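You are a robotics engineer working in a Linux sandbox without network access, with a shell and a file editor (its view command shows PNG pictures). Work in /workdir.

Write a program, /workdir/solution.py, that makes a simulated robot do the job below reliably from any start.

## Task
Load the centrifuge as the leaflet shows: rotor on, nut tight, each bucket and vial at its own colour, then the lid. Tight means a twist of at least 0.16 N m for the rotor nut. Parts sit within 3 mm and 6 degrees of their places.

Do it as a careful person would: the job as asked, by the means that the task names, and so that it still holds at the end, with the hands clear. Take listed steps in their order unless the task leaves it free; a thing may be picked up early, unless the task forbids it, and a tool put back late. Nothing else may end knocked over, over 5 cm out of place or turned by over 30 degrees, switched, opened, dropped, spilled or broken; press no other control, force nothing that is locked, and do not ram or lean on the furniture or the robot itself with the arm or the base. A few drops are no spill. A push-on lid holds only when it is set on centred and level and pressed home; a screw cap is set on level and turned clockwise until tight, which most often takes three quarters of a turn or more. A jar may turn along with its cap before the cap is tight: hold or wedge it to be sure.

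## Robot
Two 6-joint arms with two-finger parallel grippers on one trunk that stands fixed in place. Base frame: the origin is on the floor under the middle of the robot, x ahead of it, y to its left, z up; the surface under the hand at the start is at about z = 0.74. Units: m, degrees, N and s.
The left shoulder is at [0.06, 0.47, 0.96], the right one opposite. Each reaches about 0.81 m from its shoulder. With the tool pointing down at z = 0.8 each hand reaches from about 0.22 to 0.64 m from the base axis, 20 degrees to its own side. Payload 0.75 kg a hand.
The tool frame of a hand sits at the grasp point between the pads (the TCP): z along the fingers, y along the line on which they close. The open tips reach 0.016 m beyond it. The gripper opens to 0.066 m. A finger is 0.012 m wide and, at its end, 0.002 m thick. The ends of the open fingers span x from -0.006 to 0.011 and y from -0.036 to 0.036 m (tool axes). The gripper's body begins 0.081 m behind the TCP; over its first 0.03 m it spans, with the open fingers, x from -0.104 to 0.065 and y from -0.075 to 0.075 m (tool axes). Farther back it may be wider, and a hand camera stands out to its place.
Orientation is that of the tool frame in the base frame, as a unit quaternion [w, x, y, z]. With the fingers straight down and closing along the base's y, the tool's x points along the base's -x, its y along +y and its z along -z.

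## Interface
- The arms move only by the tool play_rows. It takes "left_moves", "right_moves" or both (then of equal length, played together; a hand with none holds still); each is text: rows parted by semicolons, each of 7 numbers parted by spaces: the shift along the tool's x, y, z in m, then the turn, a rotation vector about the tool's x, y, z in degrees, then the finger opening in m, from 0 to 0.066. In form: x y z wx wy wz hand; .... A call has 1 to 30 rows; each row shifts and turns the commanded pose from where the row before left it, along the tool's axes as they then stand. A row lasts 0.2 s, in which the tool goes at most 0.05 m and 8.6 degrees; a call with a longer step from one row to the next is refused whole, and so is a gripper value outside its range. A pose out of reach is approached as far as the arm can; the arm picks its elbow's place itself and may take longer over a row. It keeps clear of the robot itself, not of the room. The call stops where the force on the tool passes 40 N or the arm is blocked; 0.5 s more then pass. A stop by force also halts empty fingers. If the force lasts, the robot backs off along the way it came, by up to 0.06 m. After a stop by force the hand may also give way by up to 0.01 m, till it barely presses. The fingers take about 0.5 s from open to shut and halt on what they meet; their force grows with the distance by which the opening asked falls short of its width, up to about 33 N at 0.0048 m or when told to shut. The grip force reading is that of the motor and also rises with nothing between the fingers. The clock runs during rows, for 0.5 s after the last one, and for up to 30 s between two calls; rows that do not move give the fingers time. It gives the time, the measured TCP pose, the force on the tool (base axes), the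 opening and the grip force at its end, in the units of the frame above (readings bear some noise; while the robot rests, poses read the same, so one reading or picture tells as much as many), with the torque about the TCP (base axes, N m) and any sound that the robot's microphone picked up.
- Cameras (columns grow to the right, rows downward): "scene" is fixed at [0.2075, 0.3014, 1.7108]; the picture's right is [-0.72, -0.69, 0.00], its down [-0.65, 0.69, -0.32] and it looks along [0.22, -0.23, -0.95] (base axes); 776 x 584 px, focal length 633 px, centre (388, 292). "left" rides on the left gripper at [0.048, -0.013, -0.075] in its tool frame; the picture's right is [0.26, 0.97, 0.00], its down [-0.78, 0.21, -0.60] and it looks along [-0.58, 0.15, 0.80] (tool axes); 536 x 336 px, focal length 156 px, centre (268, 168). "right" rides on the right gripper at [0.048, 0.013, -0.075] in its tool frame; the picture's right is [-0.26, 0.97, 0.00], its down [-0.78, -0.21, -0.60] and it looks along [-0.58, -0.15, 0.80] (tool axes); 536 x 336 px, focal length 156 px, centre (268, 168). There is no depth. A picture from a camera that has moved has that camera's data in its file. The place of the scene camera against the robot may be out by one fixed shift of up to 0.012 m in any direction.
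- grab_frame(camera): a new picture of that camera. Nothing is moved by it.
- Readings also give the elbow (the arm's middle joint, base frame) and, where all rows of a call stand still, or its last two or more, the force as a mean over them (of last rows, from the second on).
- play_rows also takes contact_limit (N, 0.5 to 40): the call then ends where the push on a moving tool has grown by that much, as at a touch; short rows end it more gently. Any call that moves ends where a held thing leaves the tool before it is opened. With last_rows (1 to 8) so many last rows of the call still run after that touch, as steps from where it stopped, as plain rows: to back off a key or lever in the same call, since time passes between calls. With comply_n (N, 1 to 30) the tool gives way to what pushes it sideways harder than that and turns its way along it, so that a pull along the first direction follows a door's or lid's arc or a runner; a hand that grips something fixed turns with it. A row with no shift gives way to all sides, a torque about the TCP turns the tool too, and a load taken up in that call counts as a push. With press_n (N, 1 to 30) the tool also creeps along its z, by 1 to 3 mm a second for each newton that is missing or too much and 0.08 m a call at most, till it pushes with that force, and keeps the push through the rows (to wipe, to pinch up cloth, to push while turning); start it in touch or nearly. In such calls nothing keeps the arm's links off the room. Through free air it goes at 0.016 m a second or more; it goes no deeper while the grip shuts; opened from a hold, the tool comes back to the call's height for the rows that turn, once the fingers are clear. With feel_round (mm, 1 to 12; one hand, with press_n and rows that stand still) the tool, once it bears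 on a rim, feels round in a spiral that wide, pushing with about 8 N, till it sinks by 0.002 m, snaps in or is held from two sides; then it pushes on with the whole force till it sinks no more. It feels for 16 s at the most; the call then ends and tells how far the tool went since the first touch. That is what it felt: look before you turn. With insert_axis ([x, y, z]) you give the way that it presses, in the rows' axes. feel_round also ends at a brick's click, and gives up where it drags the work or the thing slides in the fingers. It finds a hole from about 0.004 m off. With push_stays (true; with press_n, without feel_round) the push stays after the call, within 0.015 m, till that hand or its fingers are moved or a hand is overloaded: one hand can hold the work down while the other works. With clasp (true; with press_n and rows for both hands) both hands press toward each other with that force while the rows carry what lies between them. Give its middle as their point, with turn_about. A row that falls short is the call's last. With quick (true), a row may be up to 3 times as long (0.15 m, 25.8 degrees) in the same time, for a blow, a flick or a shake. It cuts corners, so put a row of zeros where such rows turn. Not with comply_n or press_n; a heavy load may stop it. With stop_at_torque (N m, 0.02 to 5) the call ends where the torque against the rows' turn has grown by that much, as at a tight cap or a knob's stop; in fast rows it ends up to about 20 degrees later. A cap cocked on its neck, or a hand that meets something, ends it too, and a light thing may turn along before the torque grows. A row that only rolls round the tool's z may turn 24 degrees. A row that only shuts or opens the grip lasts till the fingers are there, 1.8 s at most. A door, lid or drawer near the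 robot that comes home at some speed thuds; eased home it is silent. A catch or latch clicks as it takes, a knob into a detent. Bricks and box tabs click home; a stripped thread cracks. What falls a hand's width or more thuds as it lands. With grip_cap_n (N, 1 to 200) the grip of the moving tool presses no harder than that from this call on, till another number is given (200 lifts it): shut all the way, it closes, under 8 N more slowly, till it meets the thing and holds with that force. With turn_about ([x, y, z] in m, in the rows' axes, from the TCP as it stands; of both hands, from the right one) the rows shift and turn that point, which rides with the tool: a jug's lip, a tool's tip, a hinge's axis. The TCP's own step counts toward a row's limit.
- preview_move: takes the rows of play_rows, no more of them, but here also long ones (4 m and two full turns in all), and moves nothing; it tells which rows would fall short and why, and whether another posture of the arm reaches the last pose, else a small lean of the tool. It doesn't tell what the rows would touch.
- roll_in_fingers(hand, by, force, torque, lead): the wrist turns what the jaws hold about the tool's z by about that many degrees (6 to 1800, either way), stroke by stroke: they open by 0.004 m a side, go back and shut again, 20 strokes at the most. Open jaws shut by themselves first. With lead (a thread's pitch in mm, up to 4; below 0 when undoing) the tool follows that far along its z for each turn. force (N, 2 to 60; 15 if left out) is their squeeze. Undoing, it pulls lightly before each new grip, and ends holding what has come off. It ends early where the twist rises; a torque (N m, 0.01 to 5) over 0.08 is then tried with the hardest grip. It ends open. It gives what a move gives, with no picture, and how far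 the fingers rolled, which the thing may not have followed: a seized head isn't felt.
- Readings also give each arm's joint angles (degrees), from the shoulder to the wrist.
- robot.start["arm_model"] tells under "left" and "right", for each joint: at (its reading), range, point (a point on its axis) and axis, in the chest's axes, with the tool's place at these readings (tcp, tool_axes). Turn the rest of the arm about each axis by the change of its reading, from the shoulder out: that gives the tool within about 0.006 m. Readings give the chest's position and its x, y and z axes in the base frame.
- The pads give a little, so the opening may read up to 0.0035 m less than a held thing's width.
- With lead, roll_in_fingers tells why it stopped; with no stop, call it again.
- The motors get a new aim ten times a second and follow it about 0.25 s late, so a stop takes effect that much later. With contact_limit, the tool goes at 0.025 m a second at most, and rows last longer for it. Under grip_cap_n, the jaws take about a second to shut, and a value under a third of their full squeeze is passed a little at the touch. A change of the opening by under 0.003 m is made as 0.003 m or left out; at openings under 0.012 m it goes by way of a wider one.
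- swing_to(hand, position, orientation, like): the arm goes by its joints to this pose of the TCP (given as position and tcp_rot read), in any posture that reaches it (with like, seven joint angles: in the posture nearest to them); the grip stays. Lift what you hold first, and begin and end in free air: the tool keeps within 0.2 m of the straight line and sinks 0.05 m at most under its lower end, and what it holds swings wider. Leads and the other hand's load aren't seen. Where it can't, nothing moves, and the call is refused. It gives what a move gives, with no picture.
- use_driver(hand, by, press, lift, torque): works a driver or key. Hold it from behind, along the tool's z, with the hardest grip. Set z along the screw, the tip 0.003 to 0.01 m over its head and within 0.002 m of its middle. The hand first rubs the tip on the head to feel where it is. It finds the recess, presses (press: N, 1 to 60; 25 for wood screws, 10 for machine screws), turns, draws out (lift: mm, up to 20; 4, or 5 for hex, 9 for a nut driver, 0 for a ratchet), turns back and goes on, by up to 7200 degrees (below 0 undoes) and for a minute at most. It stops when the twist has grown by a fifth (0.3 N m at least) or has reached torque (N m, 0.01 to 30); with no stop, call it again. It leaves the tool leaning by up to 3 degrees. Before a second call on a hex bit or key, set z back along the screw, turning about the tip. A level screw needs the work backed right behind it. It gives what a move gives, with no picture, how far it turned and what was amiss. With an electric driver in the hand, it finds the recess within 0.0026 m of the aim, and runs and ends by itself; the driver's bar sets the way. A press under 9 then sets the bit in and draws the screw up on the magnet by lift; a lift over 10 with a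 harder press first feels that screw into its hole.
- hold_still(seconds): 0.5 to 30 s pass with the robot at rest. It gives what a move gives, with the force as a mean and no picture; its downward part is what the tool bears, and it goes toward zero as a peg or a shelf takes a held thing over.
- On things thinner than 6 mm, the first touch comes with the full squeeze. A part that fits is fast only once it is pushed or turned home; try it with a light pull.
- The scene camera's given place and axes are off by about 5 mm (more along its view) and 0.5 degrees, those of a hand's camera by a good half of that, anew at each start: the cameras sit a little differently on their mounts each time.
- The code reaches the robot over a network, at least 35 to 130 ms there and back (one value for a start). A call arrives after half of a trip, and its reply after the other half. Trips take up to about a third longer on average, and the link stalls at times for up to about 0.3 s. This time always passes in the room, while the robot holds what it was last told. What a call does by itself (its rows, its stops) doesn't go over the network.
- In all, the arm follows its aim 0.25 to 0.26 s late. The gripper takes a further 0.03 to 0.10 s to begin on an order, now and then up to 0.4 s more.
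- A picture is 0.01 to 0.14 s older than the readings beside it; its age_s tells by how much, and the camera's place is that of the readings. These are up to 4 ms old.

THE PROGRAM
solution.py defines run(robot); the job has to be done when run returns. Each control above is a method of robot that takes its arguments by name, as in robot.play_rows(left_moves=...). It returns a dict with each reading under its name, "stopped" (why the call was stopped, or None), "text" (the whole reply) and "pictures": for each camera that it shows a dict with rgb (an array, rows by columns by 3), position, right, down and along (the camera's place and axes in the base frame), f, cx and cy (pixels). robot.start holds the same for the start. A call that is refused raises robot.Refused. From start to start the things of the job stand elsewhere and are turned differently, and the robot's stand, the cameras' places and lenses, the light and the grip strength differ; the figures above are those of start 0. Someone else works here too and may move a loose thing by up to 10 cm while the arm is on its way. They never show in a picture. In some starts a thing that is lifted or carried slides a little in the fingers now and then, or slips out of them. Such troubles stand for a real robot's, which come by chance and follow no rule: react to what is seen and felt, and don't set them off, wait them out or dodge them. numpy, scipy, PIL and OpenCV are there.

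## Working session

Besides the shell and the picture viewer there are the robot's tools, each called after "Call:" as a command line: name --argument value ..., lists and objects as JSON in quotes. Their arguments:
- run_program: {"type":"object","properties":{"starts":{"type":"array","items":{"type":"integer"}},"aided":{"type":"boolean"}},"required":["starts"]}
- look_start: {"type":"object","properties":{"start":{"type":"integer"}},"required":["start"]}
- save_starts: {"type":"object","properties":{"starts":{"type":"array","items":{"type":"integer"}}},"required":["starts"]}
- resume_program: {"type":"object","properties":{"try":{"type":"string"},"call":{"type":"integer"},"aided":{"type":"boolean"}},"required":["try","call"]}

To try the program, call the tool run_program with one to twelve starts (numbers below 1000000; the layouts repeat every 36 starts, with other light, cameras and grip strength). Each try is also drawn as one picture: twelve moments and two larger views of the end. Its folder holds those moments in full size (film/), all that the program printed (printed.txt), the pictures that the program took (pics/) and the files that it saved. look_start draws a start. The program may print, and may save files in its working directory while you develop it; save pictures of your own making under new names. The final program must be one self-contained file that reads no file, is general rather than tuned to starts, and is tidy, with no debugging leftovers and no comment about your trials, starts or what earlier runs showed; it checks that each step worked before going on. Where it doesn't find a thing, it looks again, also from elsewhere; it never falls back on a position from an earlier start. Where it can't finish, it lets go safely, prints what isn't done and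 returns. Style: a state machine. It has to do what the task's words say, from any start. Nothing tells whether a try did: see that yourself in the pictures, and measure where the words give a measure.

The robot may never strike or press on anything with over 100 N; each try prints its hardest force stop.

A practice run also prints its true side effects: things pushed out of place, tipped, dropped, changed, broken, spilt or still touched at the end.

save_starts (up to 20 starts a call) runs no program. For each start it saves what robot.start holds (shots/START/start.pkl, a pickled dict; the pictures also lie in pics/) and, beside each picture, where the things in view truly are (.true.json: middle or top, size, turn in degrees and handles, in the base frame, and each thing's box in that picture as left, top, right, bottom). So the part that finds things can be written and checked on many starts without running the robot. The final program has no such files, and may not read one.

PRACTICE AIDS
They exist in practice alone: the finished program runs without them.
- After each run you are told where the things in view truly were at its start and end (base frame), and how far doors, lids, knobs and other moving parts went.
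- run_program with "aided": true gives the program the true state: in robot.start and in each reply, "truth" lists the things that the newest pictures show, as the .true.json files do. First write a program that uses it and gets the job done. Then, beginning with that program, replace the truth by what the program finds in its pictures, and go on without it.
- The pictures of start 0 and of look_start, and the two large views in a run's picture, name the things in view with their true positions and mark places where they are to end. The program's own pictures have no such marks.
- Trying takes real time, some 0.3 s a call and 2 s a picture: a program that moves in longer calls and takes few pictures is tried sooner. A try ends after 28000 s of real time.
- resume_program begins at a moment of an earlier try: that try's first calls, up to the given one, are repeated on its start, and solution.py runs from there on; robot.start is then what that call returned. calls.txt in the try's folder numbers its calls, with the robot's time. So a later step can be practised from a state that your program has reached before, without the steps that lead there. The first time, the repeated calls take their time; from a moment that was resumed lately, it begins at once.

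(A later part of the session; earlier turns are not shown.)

Call:
run_program --starts '[195,199,207,214,220,225,226,231,235,239,243,250]'

```text
start 195: the program ran to its end; ended at 1004 s after 511 calls; force stops 0; side effects: none; picture: runs/027_start195/film.png
truly, at the start (base frame, m): white centrifuge middle [0.458, 0.051, 0.814], turned -86.0 degrees; rotor middle [0.551, -0.163, 0.762], turned -4.0 degrees; red bucket middle [0.415, -0.112, 0.773], turned 94.0 degrees; red vial middle [0.384, 0.174, 0.78], turned 50.0 degrees; red bucket middle [0.368, -0.227, 0.773], turned -90.0 degrees; red vial middle [0.286, 0.222, 0.78], turned -156.0 degrees; blue bucket middle [0.42, -0.177, 0.773], turned 94.0 degrees; blue vial middle [0.263, 0.307, 0.78], turned -136.0 degrees; blue bucket middle [0.322, -0.134, 0.773], turned -3.0 degrees; blue vial middle [0.358, 0.276, 0.78], turned -121.0 degrees; centrifuge lid middle [0.49, 0.265, 0.778], turned 94.0 degrees; rotor nut middle [0.328, 0.352, 0.752], turned -132.0 degrees; green kit board middle [0.435, 0.05, 0.758], turned -86.0 degrees; sample label middle [0.486, -0.335, 0.815], turned -90.0 degrees; label feeder middle [0.521, -0.335, 0.777], turned -90.0 degrees; green lead middle [0.539, 0.445, 0.743]
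truly, at the end (base frame, m): white centrifuge middle [0.458, 0.051, 0.814], turned -86.0 degrees; rotor middle [0.47, 0.052, 0.854], turned 95.0 degrees; red bucket middle [0.474, 0.012, 0.839], turned 106.0 degrees; red vial middle [0.473, 0.012, 0.85], turned 51.0 degrees; red bucket middle [0.468, 0.092, 0.839], turned -68.0 degrees; red vial middle [0.468, 0.092, 0.85], turned -157.0 degrees; blue bucket middle [0.431, 0.05, 0.839], turned 107.0 degrees; blue vial middle [0.431, 0.049, 0.85], turned -33.0 degrees; blue bucket middle [0.51, 0.056, 0.839], turned 60.0 degrees; blue vial middle [0.51, 0.057, 0.85], turned -131.0 degrees; centrifuge lid middle [0.471, 0.052, 0.883], turned 75.0 degrees; rotor nut middle [0.47, 0.052, 0.874], turned 86.0 degrees; brown mailer left front ear middle [0.268, -0.505, 0.741], turned to -0.0 degrees (shut 90.0, open 0.0); brown mailer left wall top middle [0.365, -0.465, 0.741], turned to 0.0 degrees (shut 90.0, open 0.0); brown mailer left inner wall middle [0.365, -0.431, 0.741], turned to 0.0 degrees (shut 90.0, open 0.0); brown mailer left outer wall middle [0.365, -0.5, 0.741], turned to 0.0 degrees (shut 90.0, open 0.0)
truly, parts that move: brown mailer left front ear turns from 90 (shut) to 0 (open) degrees: -0 at the start, -0 to -0 on the way, -0 at the end; brown mailer left wall top turns from 90 (shut) to 0 (open) degrees: 0 at the start, 0 to 0 on the way, 0 at the end; brown mailer left inner wall turns from 90 (shut) to 0 (open) degrees: 0 at the start, 0 to 0 on the way, 0 at the end; brown mailer left outer wall turns from 90 (shut) to 0 (open) degrees: 0 at the start, 0 to 0 on the way, 0 at the end; brown mailer left back ear turns from 90 (shut) to 0 (open) degrees: 0 at the start, 0 to 0 on the way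, 0 at the end; brown mailer front wall turns from 90 (shut) to 0 (open) degrees: 0 at the start, 0 to 0 on the way, 0 at the end; brown mailer right outer wall turns from 90 (shut) to 0 (open) degrees: 0 at the start, 0 to 0 on the way, 0 at the end

start 199: the program ran to its end; ended at 1007 s after 568 calls; force stops 3, the hardest at 53 N; side effects: none; picture: runs/027_start199/film.png
truly, at the start (base frame, m): white centrifuge middle [0.452, -0.092, 0.814], turned -86.0 degrees; rotor middle [0.531, -0.287, 0.762], turned -51.0 degrees; red bucket middle [0.41, -0.255, 0.773], turned 94.0 degrees; red vial middle [0.405, 0.05, 0.759], turned 138.0 degrees; red bucket middle [0.289, -0.378, 0.773], turned -79.0 degrees; red vial middle [0.373, 0.012, 0.758], turned -84.0 degrees; blue bucket middle [0.401, -0.391, 0.773], turned 154.0 degrees; blue vial middle [0.318, 0.133, 0.78], turned -81.0 degrees; blue bucket middle [0.306, -0.268, 0.773], turned 129.0 degrees; blue vial middle [0.386, 0.122, 0.78], turned -78.0 degrees; centrifuge lid middle [0.517, 0.116, 0.778], turned -175.0 degrees; rotor nut middle [0.34, 0.199, 0.758], turned -131.0 degrees; sample label middle [0.486, -0.485, 0.815], turned -90.0 degrees; label feeder middle [0.521, -0.485, 0.777], turned -90.0 degrees; green kit board middle [0.43, -0.093, 0.758], turned -86.0 degrees; brown mailer left inner wall middle [0.365, -0.581, 0.741], turned to 0.0 degrees (shut 90.0, open 0.0)
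truly, at the end (base frame, m): white centrifuge middle [0.452, -0.092, 0.814], turned -86.0 degrees; rotor middle [0.464, -0.091, 0.854], turned -87.0 degrees; red bucket middle [0.462, -0.051, 0.839], turned 124.0 degrees; red vial middle [0.462, -0.051, 0.85], turned -106.0 degrees; red bucket middle [0.467, -0.131, 0.839], turned 1.0 degrees; red vial middle [0.467, -0.131, 0.85], turned 33.0 degrees; blue bucket middle [0.504, -0.09, 0.839], turned 166.0 degrees; blue vial middle [0.504, -0.09, 0.85], turned -112.0 degrees; blue bucket middle [0.424, -0.094, 0.839], turned 126.0 degrees; blue vial middle [0.424, -0.094, 0.85], turned -98.0 degrees; centrifuge lid middle [0.466, -0.092, 0.883], turned 145.0 degrees; rotor nut middle [0.465, -0.091, 0.874], turned -28.0 degrees; sample label middle [0.486, -0.485, 0.815], turned -90.0 degrees; brown mailer left inner wall middle [0.365, -0.581, 0.741], turned to 0.0 degrees (shut 90.0, open 0.0); brown mailer left wall top middle [0.365, -0.615, 0.741], turned to 0.0 degrees (shut 90.0, open 0.0); label feeder middle [0.521, -0.485, 0.777], turned -90.0 degrees
truly, parts that move: brown mailer left inner wall turns from 90 (shut) to 0 (open) degrees: 0 at the start, 0 to 0 on the way, 0 at the end; brown mailer left wall top turns from 90 (shut) to 0 (open) degrees: 0 at the start, 0 to 0 on the way, 0 at the end; brown mailer left front ear turns from 90 (shut) to 0 (open) degrees: -0 at the start, -0 to -0 on the way, -0 at the end; brown mailer front wall turns from 90 (shut) to 0 (open) degrees: 0 at the start, 0 to 0 on the way, 0 at the end; brown mailer left outer wall turns from 90 (shut) to 0 (open) degrees: 0 at the start, 0 to 0 on the way, 0 at the end

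start 207: the program ran to its end; ended at 724 s after 467 calls; force stops 0; side effects: none; picture: runs/027_start207/film.png
truly, at the start (base frame, m): white centrifuge middle [0.522, 0.114, 0.814], turned -96.0 degrees; rotor middle [0.565, -0.092, 0.762], turned -61.0 degrees; red bucket middle [0.452, -0.039, 0.773], turned 84.0 degrees; red vial middle [0.387, 0.245, 0.78], turned 171.0 degrees; red bucket middle [0.328, -0.134, 0.773], turned -4.0 degrees; red vial middle [0.33, 0.305, 0.748], turned 81.0 degrees; blue bucket middle [0.401, -0.144, 0.773], turned -164.0 degrees; blue vial middle [0.375, 0.363, 0.78], turned 66.0 degrees; blue bucket middle [0.314, 0.016, 0.763], turned 44.0 degrees; blue vial middle [0.461, 0.322, 0.78], turned 84.0 degrees; centrifuge lid middle [0.591, 0.318, 0.778], turned 84.0 degrees; rotor nut middle [0.418, 0.402, 0.758], turned -36.0 degrees; green kit board middle [0.5, 0.116, 0.758], turned -96.0 degrees; sample label middle [0.536, -0.285, 0.815], turned -90.0 degrees
truly, at the end (base frame, m): white centrifuge middle [0.523, 0.113, 0.814], turned -96.0 degrees; rotor middle [0.535, 0.112, 0.854], turned -98.0 degrees; red bucket middle [0.53, 0.073, 0.839], turned 29.0 degrees; red vial middle [0.53, 0.073, 0.85], turned 171.0 degrees; red bucket middle [0.541, 0.152, 0.839], turned 15.0 degrees; red vial middle [0.541, 0.152, 0.85], turned -103.0 degrees; blue bucket middle [0.496, 0.117, 0.839], turned -134.0 degrees; blue vial middle [0.496, 0.116, 0.85], turned 45.0 degrees; blue bucket middle [0.576, 0.107, 0.839], turned 81.0 degrees; blue vial middle [0.575, 0.107, 0.85], turned 48.0 degrees; centrifuge lid middle [0.535, 0.111, 0.883], turned 43.0 degrees; rotor nut middle [0.535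, 0.112, 0.874], turned -87.0 degrees; brown mailer left front ear middle [0.318, -0.455, 0.741], turned to -0.0 degrees (shut 90.0, open 0.0); brown mailer left outer wall middle [0.415, -0.45, 0.741], turned to 0.0 degrees (shut 90.0, open 0.0); brown mailer left wall top middle [0.415, -0.415, 0.741], turned to 0.0 degrees (shut 90.0, open 0.0); brown mailer front wall middle [0.317, -0.59, 0.741], turned to 0.0 degrees (shut 90.0, open 0.0)
truly, parts that move: brown mailer left front ear turns from 90 (shut) to 0 (open) degrees: -0 at the start, -0 to -0 on the way, -0 at the end; brown mailer left outer wall turns from 90 (shut) to 0 (open) degrees: 0 at the start, 0 to 0 on the way, 0 at the end; brown mailer left wall top turns from 90 (shut) to 0 (open) degrees: 0 at the start, 0 to 0 on the way, 0 at the end; brown mailer front wall turns from 90 (shut) to 0 (open) degrees: 0 at the start, 0 to 0 on the way, 0 at the end; brown mailer left inner wall turns from 90 (shut) to 0 (open) degrees: 0 at the start, 0 to 0 on the way, 0 at the end; brown mailer right outer wall turns from 90 (shut) to 0 (open) degrees: 0 at the start, 0 to 0 on the way, 0 at the end; brown mailer right front ear turns from 90 (shut) to 0 (open) degrees: -0 at the start, -0 to -0 on the way, -0 at the end

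start 214: the program ran to its end; ended at 1012 s after 659 calls; force stops 0; side effects: none; picture: runs/027_start214/film.png
truly, at the start (base frame, m): white centrifuge middle [0.52, -0.009, 0.814], turned -89.0 degrees; rotor middle [0.59, -0.207, 0.762], turned -54.0 degrees; red bucket middle [0.471, -0.17, 0.773], turned 91.0 degrees; red vial middle [0.432, 0.137, 0.78], turned 91.0 degrees; red bucket middle [0.427, -0.267, 0.773], turned 87.0 degrees; red vial middle [0.338, 0.113, 0.78], turned 49.0 degrees; blue bucket middle [0.461, -0.349, 0.753], turned -120.0 degrees; blue vial middle [0.334, 0.216, 0.78], turned 151.0 degrees; blue bucket middle [0.345, -0.189, 0.773], turned 26.0 degrees; blue vial middle [0.431, 0.189, 0.78], turned 91.0 degrees; centrifuge lid middle [0.56, 0.203, 0.778], turned 91.0 degrees; rotor nut middle [0.416, 0.251, 0.758], turned 91.0 degrees; green kit board middle [0.497, -0.009, 0.758], turned -89.0 degrees; sample label middle [0.536, -0.435, 0.815], turned -90.0 degrees; green lead middle [0.589, 0.345, 0.743]
truly, at the end (base frame, m): white centrifuge middle [0.52, -0.009, 0.814], turned -89.0 degrees; rotor middle [0.532, -0.009, 0.854], turned -86.0 degrees; red bucket middle [0.53, 0.031, 0.839], turned 133.0 degrees; red vial middle [0.531, 0.031, 0.85], turned 93.0 degrees; red bucket middle [0.536, -0.049, 0.839], turned -30.0 degrees; red vial middle [0.536, -0.05, 0.85], turned 29.0 degrees; blue bucket middle [0.492, -0.011, 0.839], turned -7.0 degrees; blue vial middle [0.493, -0.011, 0.85], turned 168.0 degrees; blue bucket middle [0.573, -0.006, 0.839], turned -79.0 degrees; blue vial middle [0.573, -0.007, 0.85], turned 6.0 degrees; centrifuge lid middle [0.532, -0.008, 0.883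], turned 72.0 degrees; rotor nut middle [0.532, -0.009, 0.874], turned 129.0 degrees; brown mailer left front ear middle [0.318, -0.605, 0.741], turned to -0.0 degrees (shut 90.0, open 0.0); brown mailer left inner wall middle [0.415, -0.531, 0.741], turned to 0.0 degrees (shut 90.0, open 0.0); sample label middle [0.536, -0.435, 0.815], turned -90.0 degrees; brown mailer left wall top middle [0.415, -0.565, 0.741], turned to 0.0 degrees (shut 90.0, open 0.0)
truly, parts that move: brown mailer left inner wall turns from 90 (shut) to 0 (open) degrees: 0 at the start, 0 to 0 on the way, 0 at the end; brown mailer left front ear turns from 90 (shut) to 0 (open) degrees: -0 at the start, -0 to -0 on the way, -0 at the end; brown mailer left wall top turns from 90 (shut) to 0 (open) degrees: 0 at the start, 0 to 0 on the way, 0 at the end; brown mailer front wall turns from 90 (shut) to 0 (open) degrees: 0 at the start, 0 to 0 on the way, 0 at the end; brown mailer left outer wall turns from 90 (shut) to 0 (open) degrees: 0 at the start, 0 to 0 on the way, 0 at the end

start 220: the program ran to its end; ended at 1071 s after 654 calls; force stops 0; side effects: none; picture: runs/027_start220/film.png
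truly, at the start (base frame, m): white centrifuge middle [0.554, 0.01, 0.814], turned -85.0 degrees; rotor middle [0.636, -0.184, 0.762], turned -50.0 degrees; red bucket middle [0.515, -0.154, 0.773], turned 95.0 degrees; red vial middle [0.457, 0.15, 0.78], turned 95.0 degrees; red bucket middle [0.432, -0.236, 0.773], turned -112.0 degrees; red vial middle [0.348, 0.169, 0.77], turned 147.0 degrees; blue bucket middle [0.52, -0.219, 0.773], turned 95.0 degrees; blue vial middle [0.367, 0.216, 0.78], turned -70.0 degrees; blue bucket middle [0.351, -0.133, 0.753], turned 175.0 degrees; blue vial middle [0.453, 0.202, 0.78], turned 95.0 degrees; centrifuge lid middle [0.581, 0.224, 0.778], turned 95.0 degrees; rotor nut middle [0.375, 0.305, 0.752], turned 160.0 degrees; green kit board middle [0.531, 0.008, 0.758], turned -85.0 degrees; sample label middle [0.586, -0.385, 0.815], turned -90.0 degrees
truly, at the end (base frame, m): white centrifuge middle [0.554, 0.01, 0.814], turned -85.0 degrees; rotor middle [0.566, 0.011, 0.854], turned -87.0 degrees; red bucket middle [0.568, -0.029, 0.839], turned 94.0 degrees; red vial middle [0.564, 0.053, 0.85], turned 114.0 degrees; red bucket middle [0.564, 0.052, 0.839], turned -81.0 degrees; red vial middle [0.567, -0.029, 0.85], turned 127.0 degrees; blue bucket middle [0.606, 0.014, 0.839], turned -175.0 degrees; blue vial middle [0.528, 0.009, 0.85], turned -10.0 degrees; blue bucket middle [0.527, 0.009, 0.839], turned -12.0 degrees; blue vial middle [0.606, 0.013, 0.85], turned -162.0 degrees; centrifuge lid middle [0.568, 0.011, 0.883], turned 55.0 degrees; rotor nut middle [0.566, 0.011, 0.874], turned 5.0 degrees; brown mailer left front ear middle [0.368, -0.555, 0.741], turned to -0.0 degrees (shut 90.0, open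 0.0); brown mailer left inner wall middle [0.465, -0.481, 0.741], turned to 0.0 degrees (shut 90.0, open 0.0); brown mailer left wall top middle [0.465, -0.515, 0.741], turned to 0.0 degrees (shut 90.0, open 0.0); brown mailer left outer wall middle [0.465, -0.55, 0.741], turned to 0.0 degrees (shut 90.0, open 0.0)
truly, parts that move: brown mailer left front ear turns from 90 (shut) to 0 (open) degrees: -0 at the start, -0 to -0 on the way, -0 at the end; brown mailer left inner wall turns from 90 (shut) to 0 (open) degrees: 0 at the start, 0 to 0 on the way, 0 at the end; brown mailer left wall top turns from 90 (shut) to 0 (open) degrees: 0 at the start, 0 to 0 on the way, 0 at the end; brown mailer left outer wall turns from 90 (shut) to 0 (open) degrees: 0 at the start, 0 to 0 on the way, 0 at the end; brown mailer left back ear turns from 90 (shut) to 0 (open) degrees: 0 at the start, 0 to 0 on the way, 0 at the end

start 225: the program ran to its end; ended at 868 s after 583 calls; force stops 0; side effects: none; picture: runs/027_start225/film.png
truly, at the start (base frame, m): white centrifuge middle [0.554, 0.025, 0.814], turned -96.0 degrees; rotor middle [0.616, -0.2, 0.762], turned 103.0 degrees; red bucket middle [0.484, -0.128, 0.773], turned 84.0 degrees; red vial middle [0.486, 0.181, 0.78], turned 84.0 degrees; red bucket middle [0.329, -0.219, 0.763], turned 81.0 degrees; red vial middle [0.373, 0.177, 0.77], turned 34.0 degrees; blue bucket middle [0.485, -0.263, 0.773], turned -98.0 degrees; blue vial middle [0.443, 0.239, 0.78], turned 84.0 degrees; blue bucket middle [0.383, -0.137, 0.773], turned -112.0 degrees; blue vial middle [0.492, 0.233, 0.78], turned 84.0 degrees; centrifuge lid middle [0.623, 0.23, 0.778], turned 84.0 degrees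; rotor nut middle [0.416, 0.303, 0.758], turned -3.0 degrees; green kit board middle [0.532, 0.027, 0.758], turned -96.0 degrees; sample label middle [0.586, -0.385, 0.815], turned -90.0 degrees
truly, at the end (base frame, m): white centrifuge middle [0.554, 0.025, 0.814], turned -96.0 degrees; rotor middle [0.566, 0.024, 0.854], turned 85.0 degrees; red bucket middle [0.562, -0.016, 0.839], turned 85.0 degrees; red vial middle [0.571, 0.064, 0.85], turned 94.0 degrees; red bucket middle [0.57, 0.064, 0.839], turned 92.0 degrees; red vial middle [0.562, -0.017, 0.85], turned 14.0 degrees; blue bucket middle [0.526, 0.028, 0.839], turned 11.0 degrees; blue vial middle [0.526, 0.028, 0.85], turned 63.0 degrees; blue bucket middle [0.606, 0.02, 0.839], turned -81.0 degrees; blue vial middle [0.606, 0.021, 0.85], turned -25.0 degrees; centrifuge lid middle [0.566, 0.023, 0.883], turned 85.0 degrees; rotor nut middle [0.566, 0.024, 0.874], turned 92.0 degrees; brown mailer left front ear middle [0.368, -0.555, 0.741], turned to -0.0 degrees (shut 90.0, open 0.0); brown mailer left inner wall middle [0.465, -0.481, 0.741], turned to 0.0 degrees (shut 90.0, open 0.0); brown mailer left wall top middle [0.465, -0.515, 0.741], turned to 0.0 degrees (shut 90.0, open 0.0); brown mailer left outer wall middle [0.465, -0.55, 0.741], turned to 0.0 degrees (shut 90.0, open 0.0)
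truly, parts that move: brown mailer left front ear turns from 90 (shut) to 0 (open) degrees: -0 at the start, -0 to -0 on the way, -0 at the end; brown mailer left inner wall turns from 90 (shut) to 0 (open) degrees: 0 at the start, 0 to 0 on the way, 0 at the end; brown mailer left wall top turns from 90 (shut) to 0 (open) degrees: 0 at the start, 0 to 0 on the way, 0 at the end; brown mailer left outer wall turns from 90 (shut) to 0 (open) degrees: 0 at the start, 0 to 0 on the way, 0 at the end; brown mailer front wall turns from 90 (shut) to 0 (open) degrees: 0 at the start, 0 to 0 on the way, 0 at the end; brown mailer left back ear turns from 90 (shut) to 0 (open) degrees: 0 at the start, 0 to 0 on the way, 0 at the end

start 226: the program ran to its end; ended at 901 s after 585 calls; force stops 0; side effects: none; picture: runs/027_start226/film.png
truly, at the start (base frame, m): white centrifuge middle [0.522, -0.006, 0.814], turned -89.0 degrees; rotor middle [0.599, -0.229, 0.762], turned -105.0 degrees; red bucket middle [0.472, -0.166, 0.773], turned 91.0 degrees; red vial middle [0.432, 0.118, 0.78], turned 111.0 degrees; red bucket middle [0.394, -0.288, 0.773], turned -57.0 degrees; red vial middle [0.385, 0.14, 0.78], turned 91.0 degrees; blue bucket middle [0.447, -0.283, 0.773], turned 21.0 degrees; blue vial middle [0.326, 0.203, 0.77], turned 71.0 degrees; blue bucket middle [0.38, -0.193, 0.773], turned 147.0 degrees; blue vial middle [0.442, 0.237, 0.78], turned 110.0 degrees; centrifuge lid middle [0.569, 0.244, 0.778], turned 170.0 degrees; rotor nut middle [0.321, 0.285, 0.748], turned 174.0 degrees; green kit board middle [0.5, -0.006, 0.758], turned -89.0 degrees; sample label middle [0.586, -0.385, 0.815], turned -90.0 degrees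; label feeder middle [0.621, -0.385, 0.777], turned -90.0 degrees
truly, at the end (base frame, m): white centrifuge middle [0.523, -0.005, 0.814], turned -89.0 degrees; rotor middle [0.535, -0.005, 0.854], turned -92.0 degrees; red bucket middle [0.533, -0.045, 0.839], turned 99.0 degrees; red vial middle [0.536, 0.033, 0.85], turned 110.0 degrees; red bucket middle [0.537, 0.034, 0.839], turned -13.0 degrees; red vial middle [0.533, -0.046, 0.85], turned 71.0 degrees; blue bucket middle [0.574, -0.007, 0.839], turned 120.0 degrees; blue vial middle [0.495, -0.004, 0.85], turned 101.0 degrees; blue bucket middle [0.495, -0.003, 0.839], turned 179.0 degrees; blue vial middle [0.573, -0.007, 0.85], turned 19.0 degrees; centrifuge lid middle [0.536, -0.006, 0.883], turned 149.0 degrees; rotor nut middle [0.535, -0.005, 0.874], turned -152.0 degrees; brown mailer left front ear middle [0.368, -0.555, 0.741], turned to -0.0 degrees (shut 90.0, open 0.0); brown mailer left inner wall middle [0.465, -0.481, 0.741], turned to 0.0 degrees (shut 90.0, open 0.0); brown mailer left wall top middle [0.465, -0.515, 0.741], turned to 0.0 degrees (shut 90.0, open 0.0); brown mailer left outer wall middle [0.465, -0.55, 0.741], turned to 0.0 degrees (shut 90.0, open 0.0)
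truly, parts that move: brown mailer left front ear turns from 90 (shut) to 0 (open) degrees: -0 at the start, -0 to -0 on the way, -0 at the end; brown mailer left inner wall turns from 90 (shut) to 0 (open) degrees: 0 at the start, 0 to 0 on the way, 0 at the end; brown mailer left wall top turns from 90 (shut) to 0 (open) degrees: 0 at the start, 0 to 0 on the way, 0 at the end; brown mailer left outer wall turns from 90 (shut) to 0 (open) degrees: 0 at the start, 0 to 0 on the way, 0 at the end; brown mailer front wall turns from 90 (shut) to 0 (open) degrees: 0 at the start, 0 to 0 on the way, 0 at the end

start 231: the program ran to its end; ended at 925 s after 243 calls; force stops 0; side effects: none; picture: runs/027_start231/film.png
truly, at the start (base frame, m): white centrifuge middle [0.458, 0.051, 0.814], turned -86.0 degrees; rotor middle [0.551, -0.163, 0.762], turned -4.0 degrees; red bucket middle [0.415, -0.112, 0.773], turned 94.0 degrees; red vial middle [0.384, 0.174, 0.78], turned 50.0 degrees; red bucket middle [0.368, -0.227, 0.773], turned -90.0 degrees; red vial middle [0.286, 0.222, 0.78], turned -156.0 degrees; blue bucket middle [0.42, -0.177, 0.773], turned 94.0 degrees; blue vial middle [0.263, 0.307, 0.78], turned -136.0 degrees; blue bucket middle [0.322, -0.134, 0.773], turned -3.0 degrees; blue vial middle [0.358, 0.276, 0.78], turned -121.0 degrees; centrifuge lid middle [0.49, 0.265, 0.778], turned 94.0 degrees; rotor nut middle [0.328, 0.352, 0.752], turned -132.0 degrees; green kit board middle [0.435, 0.05, 0.758], turned -86.0 degrees; sample label middle [0.486, -0.335, 0.815], turned -90.0 degrees; label feeder middle [0.521, -0.335, 0.777], turned -90.0 degrees; brown mailer left inner wall middle [0.365, -0.431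, 0.741], turned to 0.0 degrees (shut 90.0, open 0.0)
truly, at the end (base frame, m): white centrifuge middle [0.458, 0.051, 0.814], turned -86.0 degrees; rotor middle [0.47, 0.053, 0.854], turned 94.0 degrees; red bucket middle [0.415, -0.112, 0.773], turned 94.0 degrees; red vial middle [0.384, 0.174, 0.78], turned 50.0 degrees; red bucket middle [0.368, -0.227, 0.773], turned -90.0 degrees; red vial middle [0.286, 0.222, 0.78], turned -156.0 degrees; blue bucket middle [0.42, -0.177, 0.773], turned 94.0 degrees; blue vial middle [0.263, 0.307, 0.78], turned -136.0 degrees; blue bucket middle [0.322, -0.134, 0.773], turned -3.0 degrees; blue vial middle [0.358, 0.276, 0.78], turned -121.0 degrees; centrifuge lid middle [0.49, 0.265, 0.778], turned 94.0 degrees; rotor nut middle [0.322, -0.053, 0.763], turned -115.0 degrees; brown mailer left wall top middle [0.365, -0.465, 0.741], turned to 0.0 degrees (shut 90.0, open 0.0); brown mailer left front ear middle [0.268, -0.505, 0.741], turned to -0.0 degrees (shut 90.0, open 0.0); brown mailer left inner wall middle [0.365, -0.431, 0.741], turned to 0.0 degrees (shut 90.0, open 0.0); brown mailer left outer wall middle [0.365, -0.5, 0.741], turned to 0.0 degrees (shut 90.0, open 0.0)
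truly, parts that move: brown mailer left inner wall turns from 90 (shut) to 0 (open) degrees: 0 at the start, 0 to 0 on the way, 0 at the end; brown mailer left front ear turns from 90 (shut) to 0 (open) degrees: -0 at the start, -0 to -0 on the way, -0 at the end; brown mailer left wall top turns from 90 (shut) to 0 (open) degrees: 0 at the start, 0 to 0 on the way, 0 at the end; brown mailer left outer wall turns from 90 (shut) to 0 (open) degrees: 0 at the start, 0 to 0 on the way, 0 at the end; brown mailer front wall turns from 90 (shut) to 0 (open) degrees: 0 at the start, 0 to 0 on the way, 0 at the end; brown mailer right outer wall turns from 90 (shut) to 0 (open) degrees: 0 at the start, 0 to 0 on the way, 0 at the end; brown mailer right front ear turns from 90 (shut) to 0 (open) degrees: -0 at the start, -0 to -0 on the way, -0 at the end
Not done, as the rotor nut is not where it was. Not in place: rotor nut, blue bucket, blue bucket, red bucket, red bucket, blue vial, blue vial, red vial, red vial, lid.
Not done: the rotor nut was not felt to be tight.

start 235: the program ran to its end; ended at 866 s after 511 calls; force stops 0; side effects: none; picture: runs/027_start235/film.png
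truly, at the start (base frame, m): white centrifuge middle [0.452, -0.092, 0.814], turned -86.0 degrees; rotor middle [0.531, -0.287, 0.762], turned -51.0 degrees; red bucket middle [0.41, -0.255, 0.773], turned 94.0 degrees; red vial middle [0.405, 0.05, 0.759], turned 138.0 degrees; red bucket middle [0.289, -0.378, 0.773], turned -79.0 degrees; red vial middle [0.373, 0.012, 0.758], turned -84.0 degrees; blue bucket middle [0.401, -0.391, 0.773], turned 154.0 degrees; blue vial middle [0.318, 0.133, 0.78], turned -81.0 degrees; blue bucket middle [0.306, -0.268, 0.773], turned 129.0 degrees; blue vial middle [0.386, 0.122, 0.78], turned -78.0 degrees; centrifuge lid middle [0.517, 0.116, 0.778], turned -175.0 degrees; rotor nut middle [0.34, 0.199, 0.758], turned -131.0 degrees; green kit board middle [0.43, -0.093, 0.758], turned -86.0 degrees; sample label middle [0.486, -0.485, 0.815], turned -90.0 degrees; label feeder middle [0.521, -0.485, 0.777], turned -90.0 degrees
truly, at the end (base frame, m): white centrifuge middle [0.452, -0.092, 0.814], turned -86.0 degrees; rotor middle [0.464, -0.091, 0.854], turned -83.0 degrees; red bucket middle [0.46, -0.052, 0.839], turned 126.0 degrees; red vial middle [0.461, -0.052, 0.85], turned -6.0 degrees; red bucket middle [0.47, -0.13, 0.839], turned 2.0 degrees; red vial middle [0.47, -0.129, 0.85], turned -144.0 degrees; blue bucket middle [0.505, -0.087, 0.839], turned 168.0 degrees; blue vial middle [0.505, -0.087, 0.85], turned -111.0 degrees; blue bucket middle [0.425, -0.096, 0.839], turned 130.0 degrees; blue vial middle [0.426, -0.096, 0.85], turned -98.0 degrees; centrifuge lid middle [0.466, -0.093, 0.883], turned 145.0 degrees; rotor nut middle [0.465, -0.091, 0.874], turned -51.0 degrees; sample label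 middle [0.486, -0.485, 0.815], turned -90.0 degrees; brown mailer left inner wall middle [0.365, -0.581, 0.741], turned to 0.0 degrees (shut 90.0, open 0.0); brown mailer left wall top middle [0.365, -0.615, 0.741], turned to 0.0 degrees (shut 90.0, open 0.0); label feeder middle [0.521, -0.485, 0.777], turned -90.0 degrees
truly, parts that move: brown mailer left inner wall turns from 90 (shut) to 0 (open) degrees: 0 at the start, 0 to 0 on the way, 0 at the end; brown mailer left wall top turns from 90 (shut) to 0 (open) degrees: 0 at the start, 0 to 0 on the way, 0 at the end; brown mailer left outer wall turns from 90 (shut) to 0 (open) degrees: 0 at the start, 0 to 0 on the way, 0 at the end; brown mailer left front ear turns from 90 (shut) to 0 (open) degrees: -0 at the start, -0 to -0 on the way, -0 at the end; brown mailer front wall turns from 90 (shut) to 0 (open) degrees: 0 at the start, 0 to 0 on the way, 0 at the end; brown mailer left back ear turns from 90 (shut) to 0 (open) degrees: 0 at the start, 0 to 0 on the way, 0 at the end

start 239: the program ran to its end; ended at 1154 s after 793 calls; force stops 0; side effects: none; picture: runs/027_start239/film.png
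truly, at the start (base frame, m): white centrifuge middle [0.61, -0.042, 0.814], turned -89.0 degrees; rotor middle [0.679, -0.241, 0.762], turned -54.0 degrees; red bucket middle [0.56, -0.203, 0.773], turned 91.0 degrees; red vial middle [0.516, 0.081, 0.78], turned -173.0 degrees; red bucket middle [0.456, -0.321, 0.773], turned -125.0 degrees; red vial middle [0.41, 0.116, 0.77], turned 103.0 degrees; blue bucket middle [0.562, -0.268, 0.773], turned 91.0 degrees; blue vial middle [0.393, 0.188, 0.748], turned 86.0 degrees; blue bucket middle [0.468, -0.171, 0.773], turned 86.0 degrees; blue vial middle [0.522, 0.156, 0.78], turned 91.0 degrees; centrifuge lid middle [0.649, 0.19, 0.778], turned 175.0 degrees; rotor nut middle [0.43, 0.237, 0.758], turned -18.0 degrees; green kit board middle [0.587, -0.043, 0.758], turned -89.0 degrees
truly, at the end (base frame, m): white centrifuge middle [0.61, -0.042, 0.814], turned -89.0 degrees; rotor middle [0.622, -0.042, 0.854], turned -86.0 degrees; red bucket middle [0.625, -0.082, 0.839], turned 104.0 degrees; red vial middle [0.619, -0.002, 0.85], turned -113.0 degrees; red bucket middle [0.619, -0.002, 0.839], turned -119.0 degrees; red vial middle [0.626, -0.082, 0.85], turned 73.0 degrees; blue bucket middle [0.582, -0.045, 0.839], turned 122.0 degrees; blue vial middle [0.582, -0.046, 0.85], turned 165.0 degrees; blue bucket middle [0.663, -0.039, 0.839], turned 159.0 degrees; blue vial middle [0.663, -0.039, 0.85], turned 92.0 degrees; centrifuge lid middle [0.622, -0.043, 0.883], turned -165.0 degrees; rotor nut middle [0.622, -0.042, 0.874], turned -35.0 degrees; brown mailer left front ear middle [0.418, -0.605, 0.741], turned to -0.0 degrees (shut 90.0, open 0.0); brown mailer left inner wall middle [0.515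, -0.531, 0.741], turned to 0.0 degrees (shut 90.0, open 0.0); brown mailer left wall top middle [0.515, -0.565, 0.741], turned to 0.0 degrees (shut 90.0, open 0.0); brown mailer left outer wall middle [0.515, -0.6, 0.741], turned to 0.0 degrees (shut 90.0, open 0.0)
truly, parts that move: brown mailer left front ear turns from 90 (shut) to 0 (open) degrees: -0 at the start, -0 to -0 on the way, -0 at the end; brown mailer left inner wall turns from 90 (shut) to 0 (open) degrees: 0 at the start, 0 to 0 on the way, 0 at the end; brown mailer left outer wall turns from 90 (shut) to 0 (open) degrees: 0 at the start, 0 to 0 on the way, 0 at the end; brown mailer front wall turns from 90 (shut) to 0 (open) degrees: 0 at the start, 0 to 0 on the way, 0 at the end; brown mailer left wall top turns from 90 (shut) to 0 (open) degrees: 0 at the start, 0 to 0 on the way, 0 at the end; brown mailer left back ear turns from 90 (shut) to 0 (open) degrees: 0 at the start, 0 to 0 on the way, 0 at the end

start 243: the program ran to its end; ended at 737 s after 459 calls; force stops 0; side effects: none; picture: runs/027_start243/film.png
truly, at the start (base frame, m): white centrifuge middle [0.522, 0.114, 0.814], turned -96.0 degrees; rotor middle [0.565, -0.092, 0.762], turned -61.0 degrees; red bucket middle [0.452, -0.039, 0.773], turned 84.0 degrees; red vial middle [0.387, 0.245, 0.78], turned 171.0 degrees; red bucket middle [0.328, -0.134, 0.773], turned -4.0 degrees; red vial middle [0.33, 0.305, 0.748], turned 81.0 degrees; blue bucket middle [0.402, -0.144, 0.773], turned -164.0 degrees; blue vial middle [0.375, 0.363, 0.78], turned 66.0 degrees; blue bucket middle [0.314, 0.017, 0.763], turned 44.0 degrees; blue vial middle [0.46, 0.322, 0.78], turned 84.0 degrees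; centrifuge lid middle [0.591, 0.319, 0.778], turned 84.0 degrees; rotor nut middle [0.418, 0.402, 0.758], turned -36.0 degrees; green kit board middle [0.5, 0.116, 0.758], turned -96.0 degrees; sample label middle [0.536, -0.285, 0.815], turned -90.0 degrees; label feeder middle [0.571, -0.285, 0.777], turned -90.0 degrees; brown mailer left inner wall middle [0.415, -0.381, 0.741], turned to 0.0 degrees (shut 90.0, open 0.0)
truly, at the end (base frame, m): white centrifuge middle [0.523, 0.114, 0.814], turned -96.0 degrees; rotor middle [0.535, 0.113, 0.854], turned -95.0 degrees; red bucket middle [0.531, 0.073, 0.839], turned 25.0 degrees; red vial middle [0.531, 0.073, 0.85], turned 159.0 degrees; red bucket middle [0.539, 0.152, 0.839], turned 18.0 degrees; red vial middle [0.539, 0.152, 0.85], turned -103.0 degrees; blue bucket middle [0.494, 0.116, 0.839], turned -133.0 degrees; blue vial middle [0.495, 0.116, 0.85], turned 46.0 degrees; blue bucket middle [0.575, 0.11, 0.839], turned 85.0 degrees; blue vial middle [0.575, 0.109, 0.85], turned 52.0 degrees; centrifuge lid middle [0.536, 0.112, 0.883], turned 64.0 degrees; rotor nut middle [0.535, 0.112, 0.874], turned -105.0 degrees; brown mailer left front ear middle [0.318, -0.455, 0.741], turned to -0.0 degrees (shut 90.0, open 0.0); brown mailer left outer wall middle [0.415, -0.45, 0.741], turned to 0.0 degrees (shut 90.0, open 0.0); brown mailer left wall top middle [0.415, -0.415, 0.741], turned to 0.0 degrees (shut 90.0, open 0.0); brown mailer front wall middle [0.317, -0.59, 0.741], turned to 0.0 degrees (shut 90.0, open 0.0)
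truly, parts that move: brown mailer left inner wall turns from 90 (shut) to 0 (open) degrees: 0 at the start, 0 to 0 on the way, 0 at the end; brown mailer left front ear turns from 90 (shut) to 0 (open) degrees: -0 at the start, -0 to -0 on the way, -0 at the end; brown mailer left outer wall turns from 90 (shut) to 0 (open) degrees: 0 at the start, 0 to 0 on the way, 0 at the end; brown mailer left wall top turns from 90 (shut) to 0 (open) degrees: 0 at the start, 0 to 0 on the way, 0 at the end; brown mailer front wall turns from 90 (shut) to 0 (open) degrees: 0 at the start, 0 to 0 on the way, 0 at the end; brown mailer left back ear turns from 90 (shut) to 0 (open) degrees: 0 at the start, 0 to 0 on the way, 0 at the end

start 250: the program ran to its end; ended at 936 s after 590 calls; force stops 0; side effects: none; picture: runs/027_start250/film.png
truly, at the start (base frame, m): white centrifuge middle [0.52, -0.009, 0.814], turned -89.0 degrees; rotor middle [0.59, -0.207, 0.762], turned -54.0 degrees; red bucket middle [0.471, -0.17, 0.773], turned 91.0 degrees; red vial middle [0.432, 0.137, 0.78], turned 91.0 degrees; red bucket middle [0.427, -0.267, 0.773], turned 87.0 degrees; red vial middle [0.338, 0.113, 0.78], turned 49.0 degrees; blue bucket middle [0.461, -0.349, 0.753], turned -120.0 degrees; blue vial middle [0.334, 0.216, 0.78], turned 151.0 degrees; blue bucket middle [0.345, -0.189, 0.773], turned 26.0 degrees; blue vial middle [0.431, 0.189, 0.78], turned 91.0 degrees; centrifuge lid middle [0.56, 0.203, 0.778], turned 91.0 degrees; rotor nut middle [0.416, 0.251, 0.758], turned 91.0 degrees; green kit board middle [0.497, -0.009, 0.758], turned -89.0 degrees; green lead middle [0.589, 0.345, 0.743]; sample label middle [0.536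, -0.435, 0.815], turned -90.0 degrees
truly, at the end (base frame, m): white centrifuge middle [0.52, -0.009, 0.814], turned -89.0 degrees; rotor middle [0.533, -0.009, 0.854], turned -88.0 degrees; red bucket middle [0.534, -0.049, 0.839], turned 90.0 degrees; red vial middle [0.533, 0.032, 0.85], turned 88.0 degrees; red bucket middle [0.532, 0.031, 0.839], turned 126.0 degrees; red vial middle [0.534, -0.049, 0.85], turned 30.0 degrees; blue bucket middle [0.493, -0.011, 0.839], turned -10.0 degrees; blue vial middle [0.493, -0.011, 0.85], turned 168.0 degrees; blue bucket middle [0.573, -0.007, 0.839], turned -96.0 degrees; blue vial middle [0.573, -0.008, 0.85], turned -180.0 degrees; centrifuge lid middle [0.534, -0.009, 0.883], turned 71.0 degrees; rotor nut middle [0.532, -0.009, 0.874], turned -23.0 degrees; sample label middle [0.536, -0.435, 0.815], turned -90.0 degrees; brown mailer left inner wall middle [0.415, -0.531, 0.741], turned to 0.0 degrees (shut 90.0, open 0.0); brown mailer left front ear middle [0.318, -0.605, 0.741], turned to -0.0 degrees (shut 90.0, open 0.0); brown mailer left wall top middle [0.415, -0.565, 0.741], turned to 0.0 degrees (shut 90.0, open 0.0)
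truly, parts that move: brown mailer left inner wall turns from 90 (shut) to 0 (open) degrees: 0 at the start, 0 to 0 on the way, 0 at the end; brown mailer left front ear turns from 90 (shut) to 0 (open) degrees: -0 at the start, -0 to -0 on the way, -0 at the end; brown mailer left wall top turns from 90 (shut) to 0 (open) degrees: 0 at the start, 0 to 0 on the way, 0 at the end; brown mailer front wall turns from 90 (shut) to 0 (open) degrees: 0 at the start, 0 to 0 on the way, 0 at the end; brown mailer left outer wall turns from 90 (shut) to 0 (open) degrees: 0 at the start, 0 to 0 on the way, 0 at the end
```

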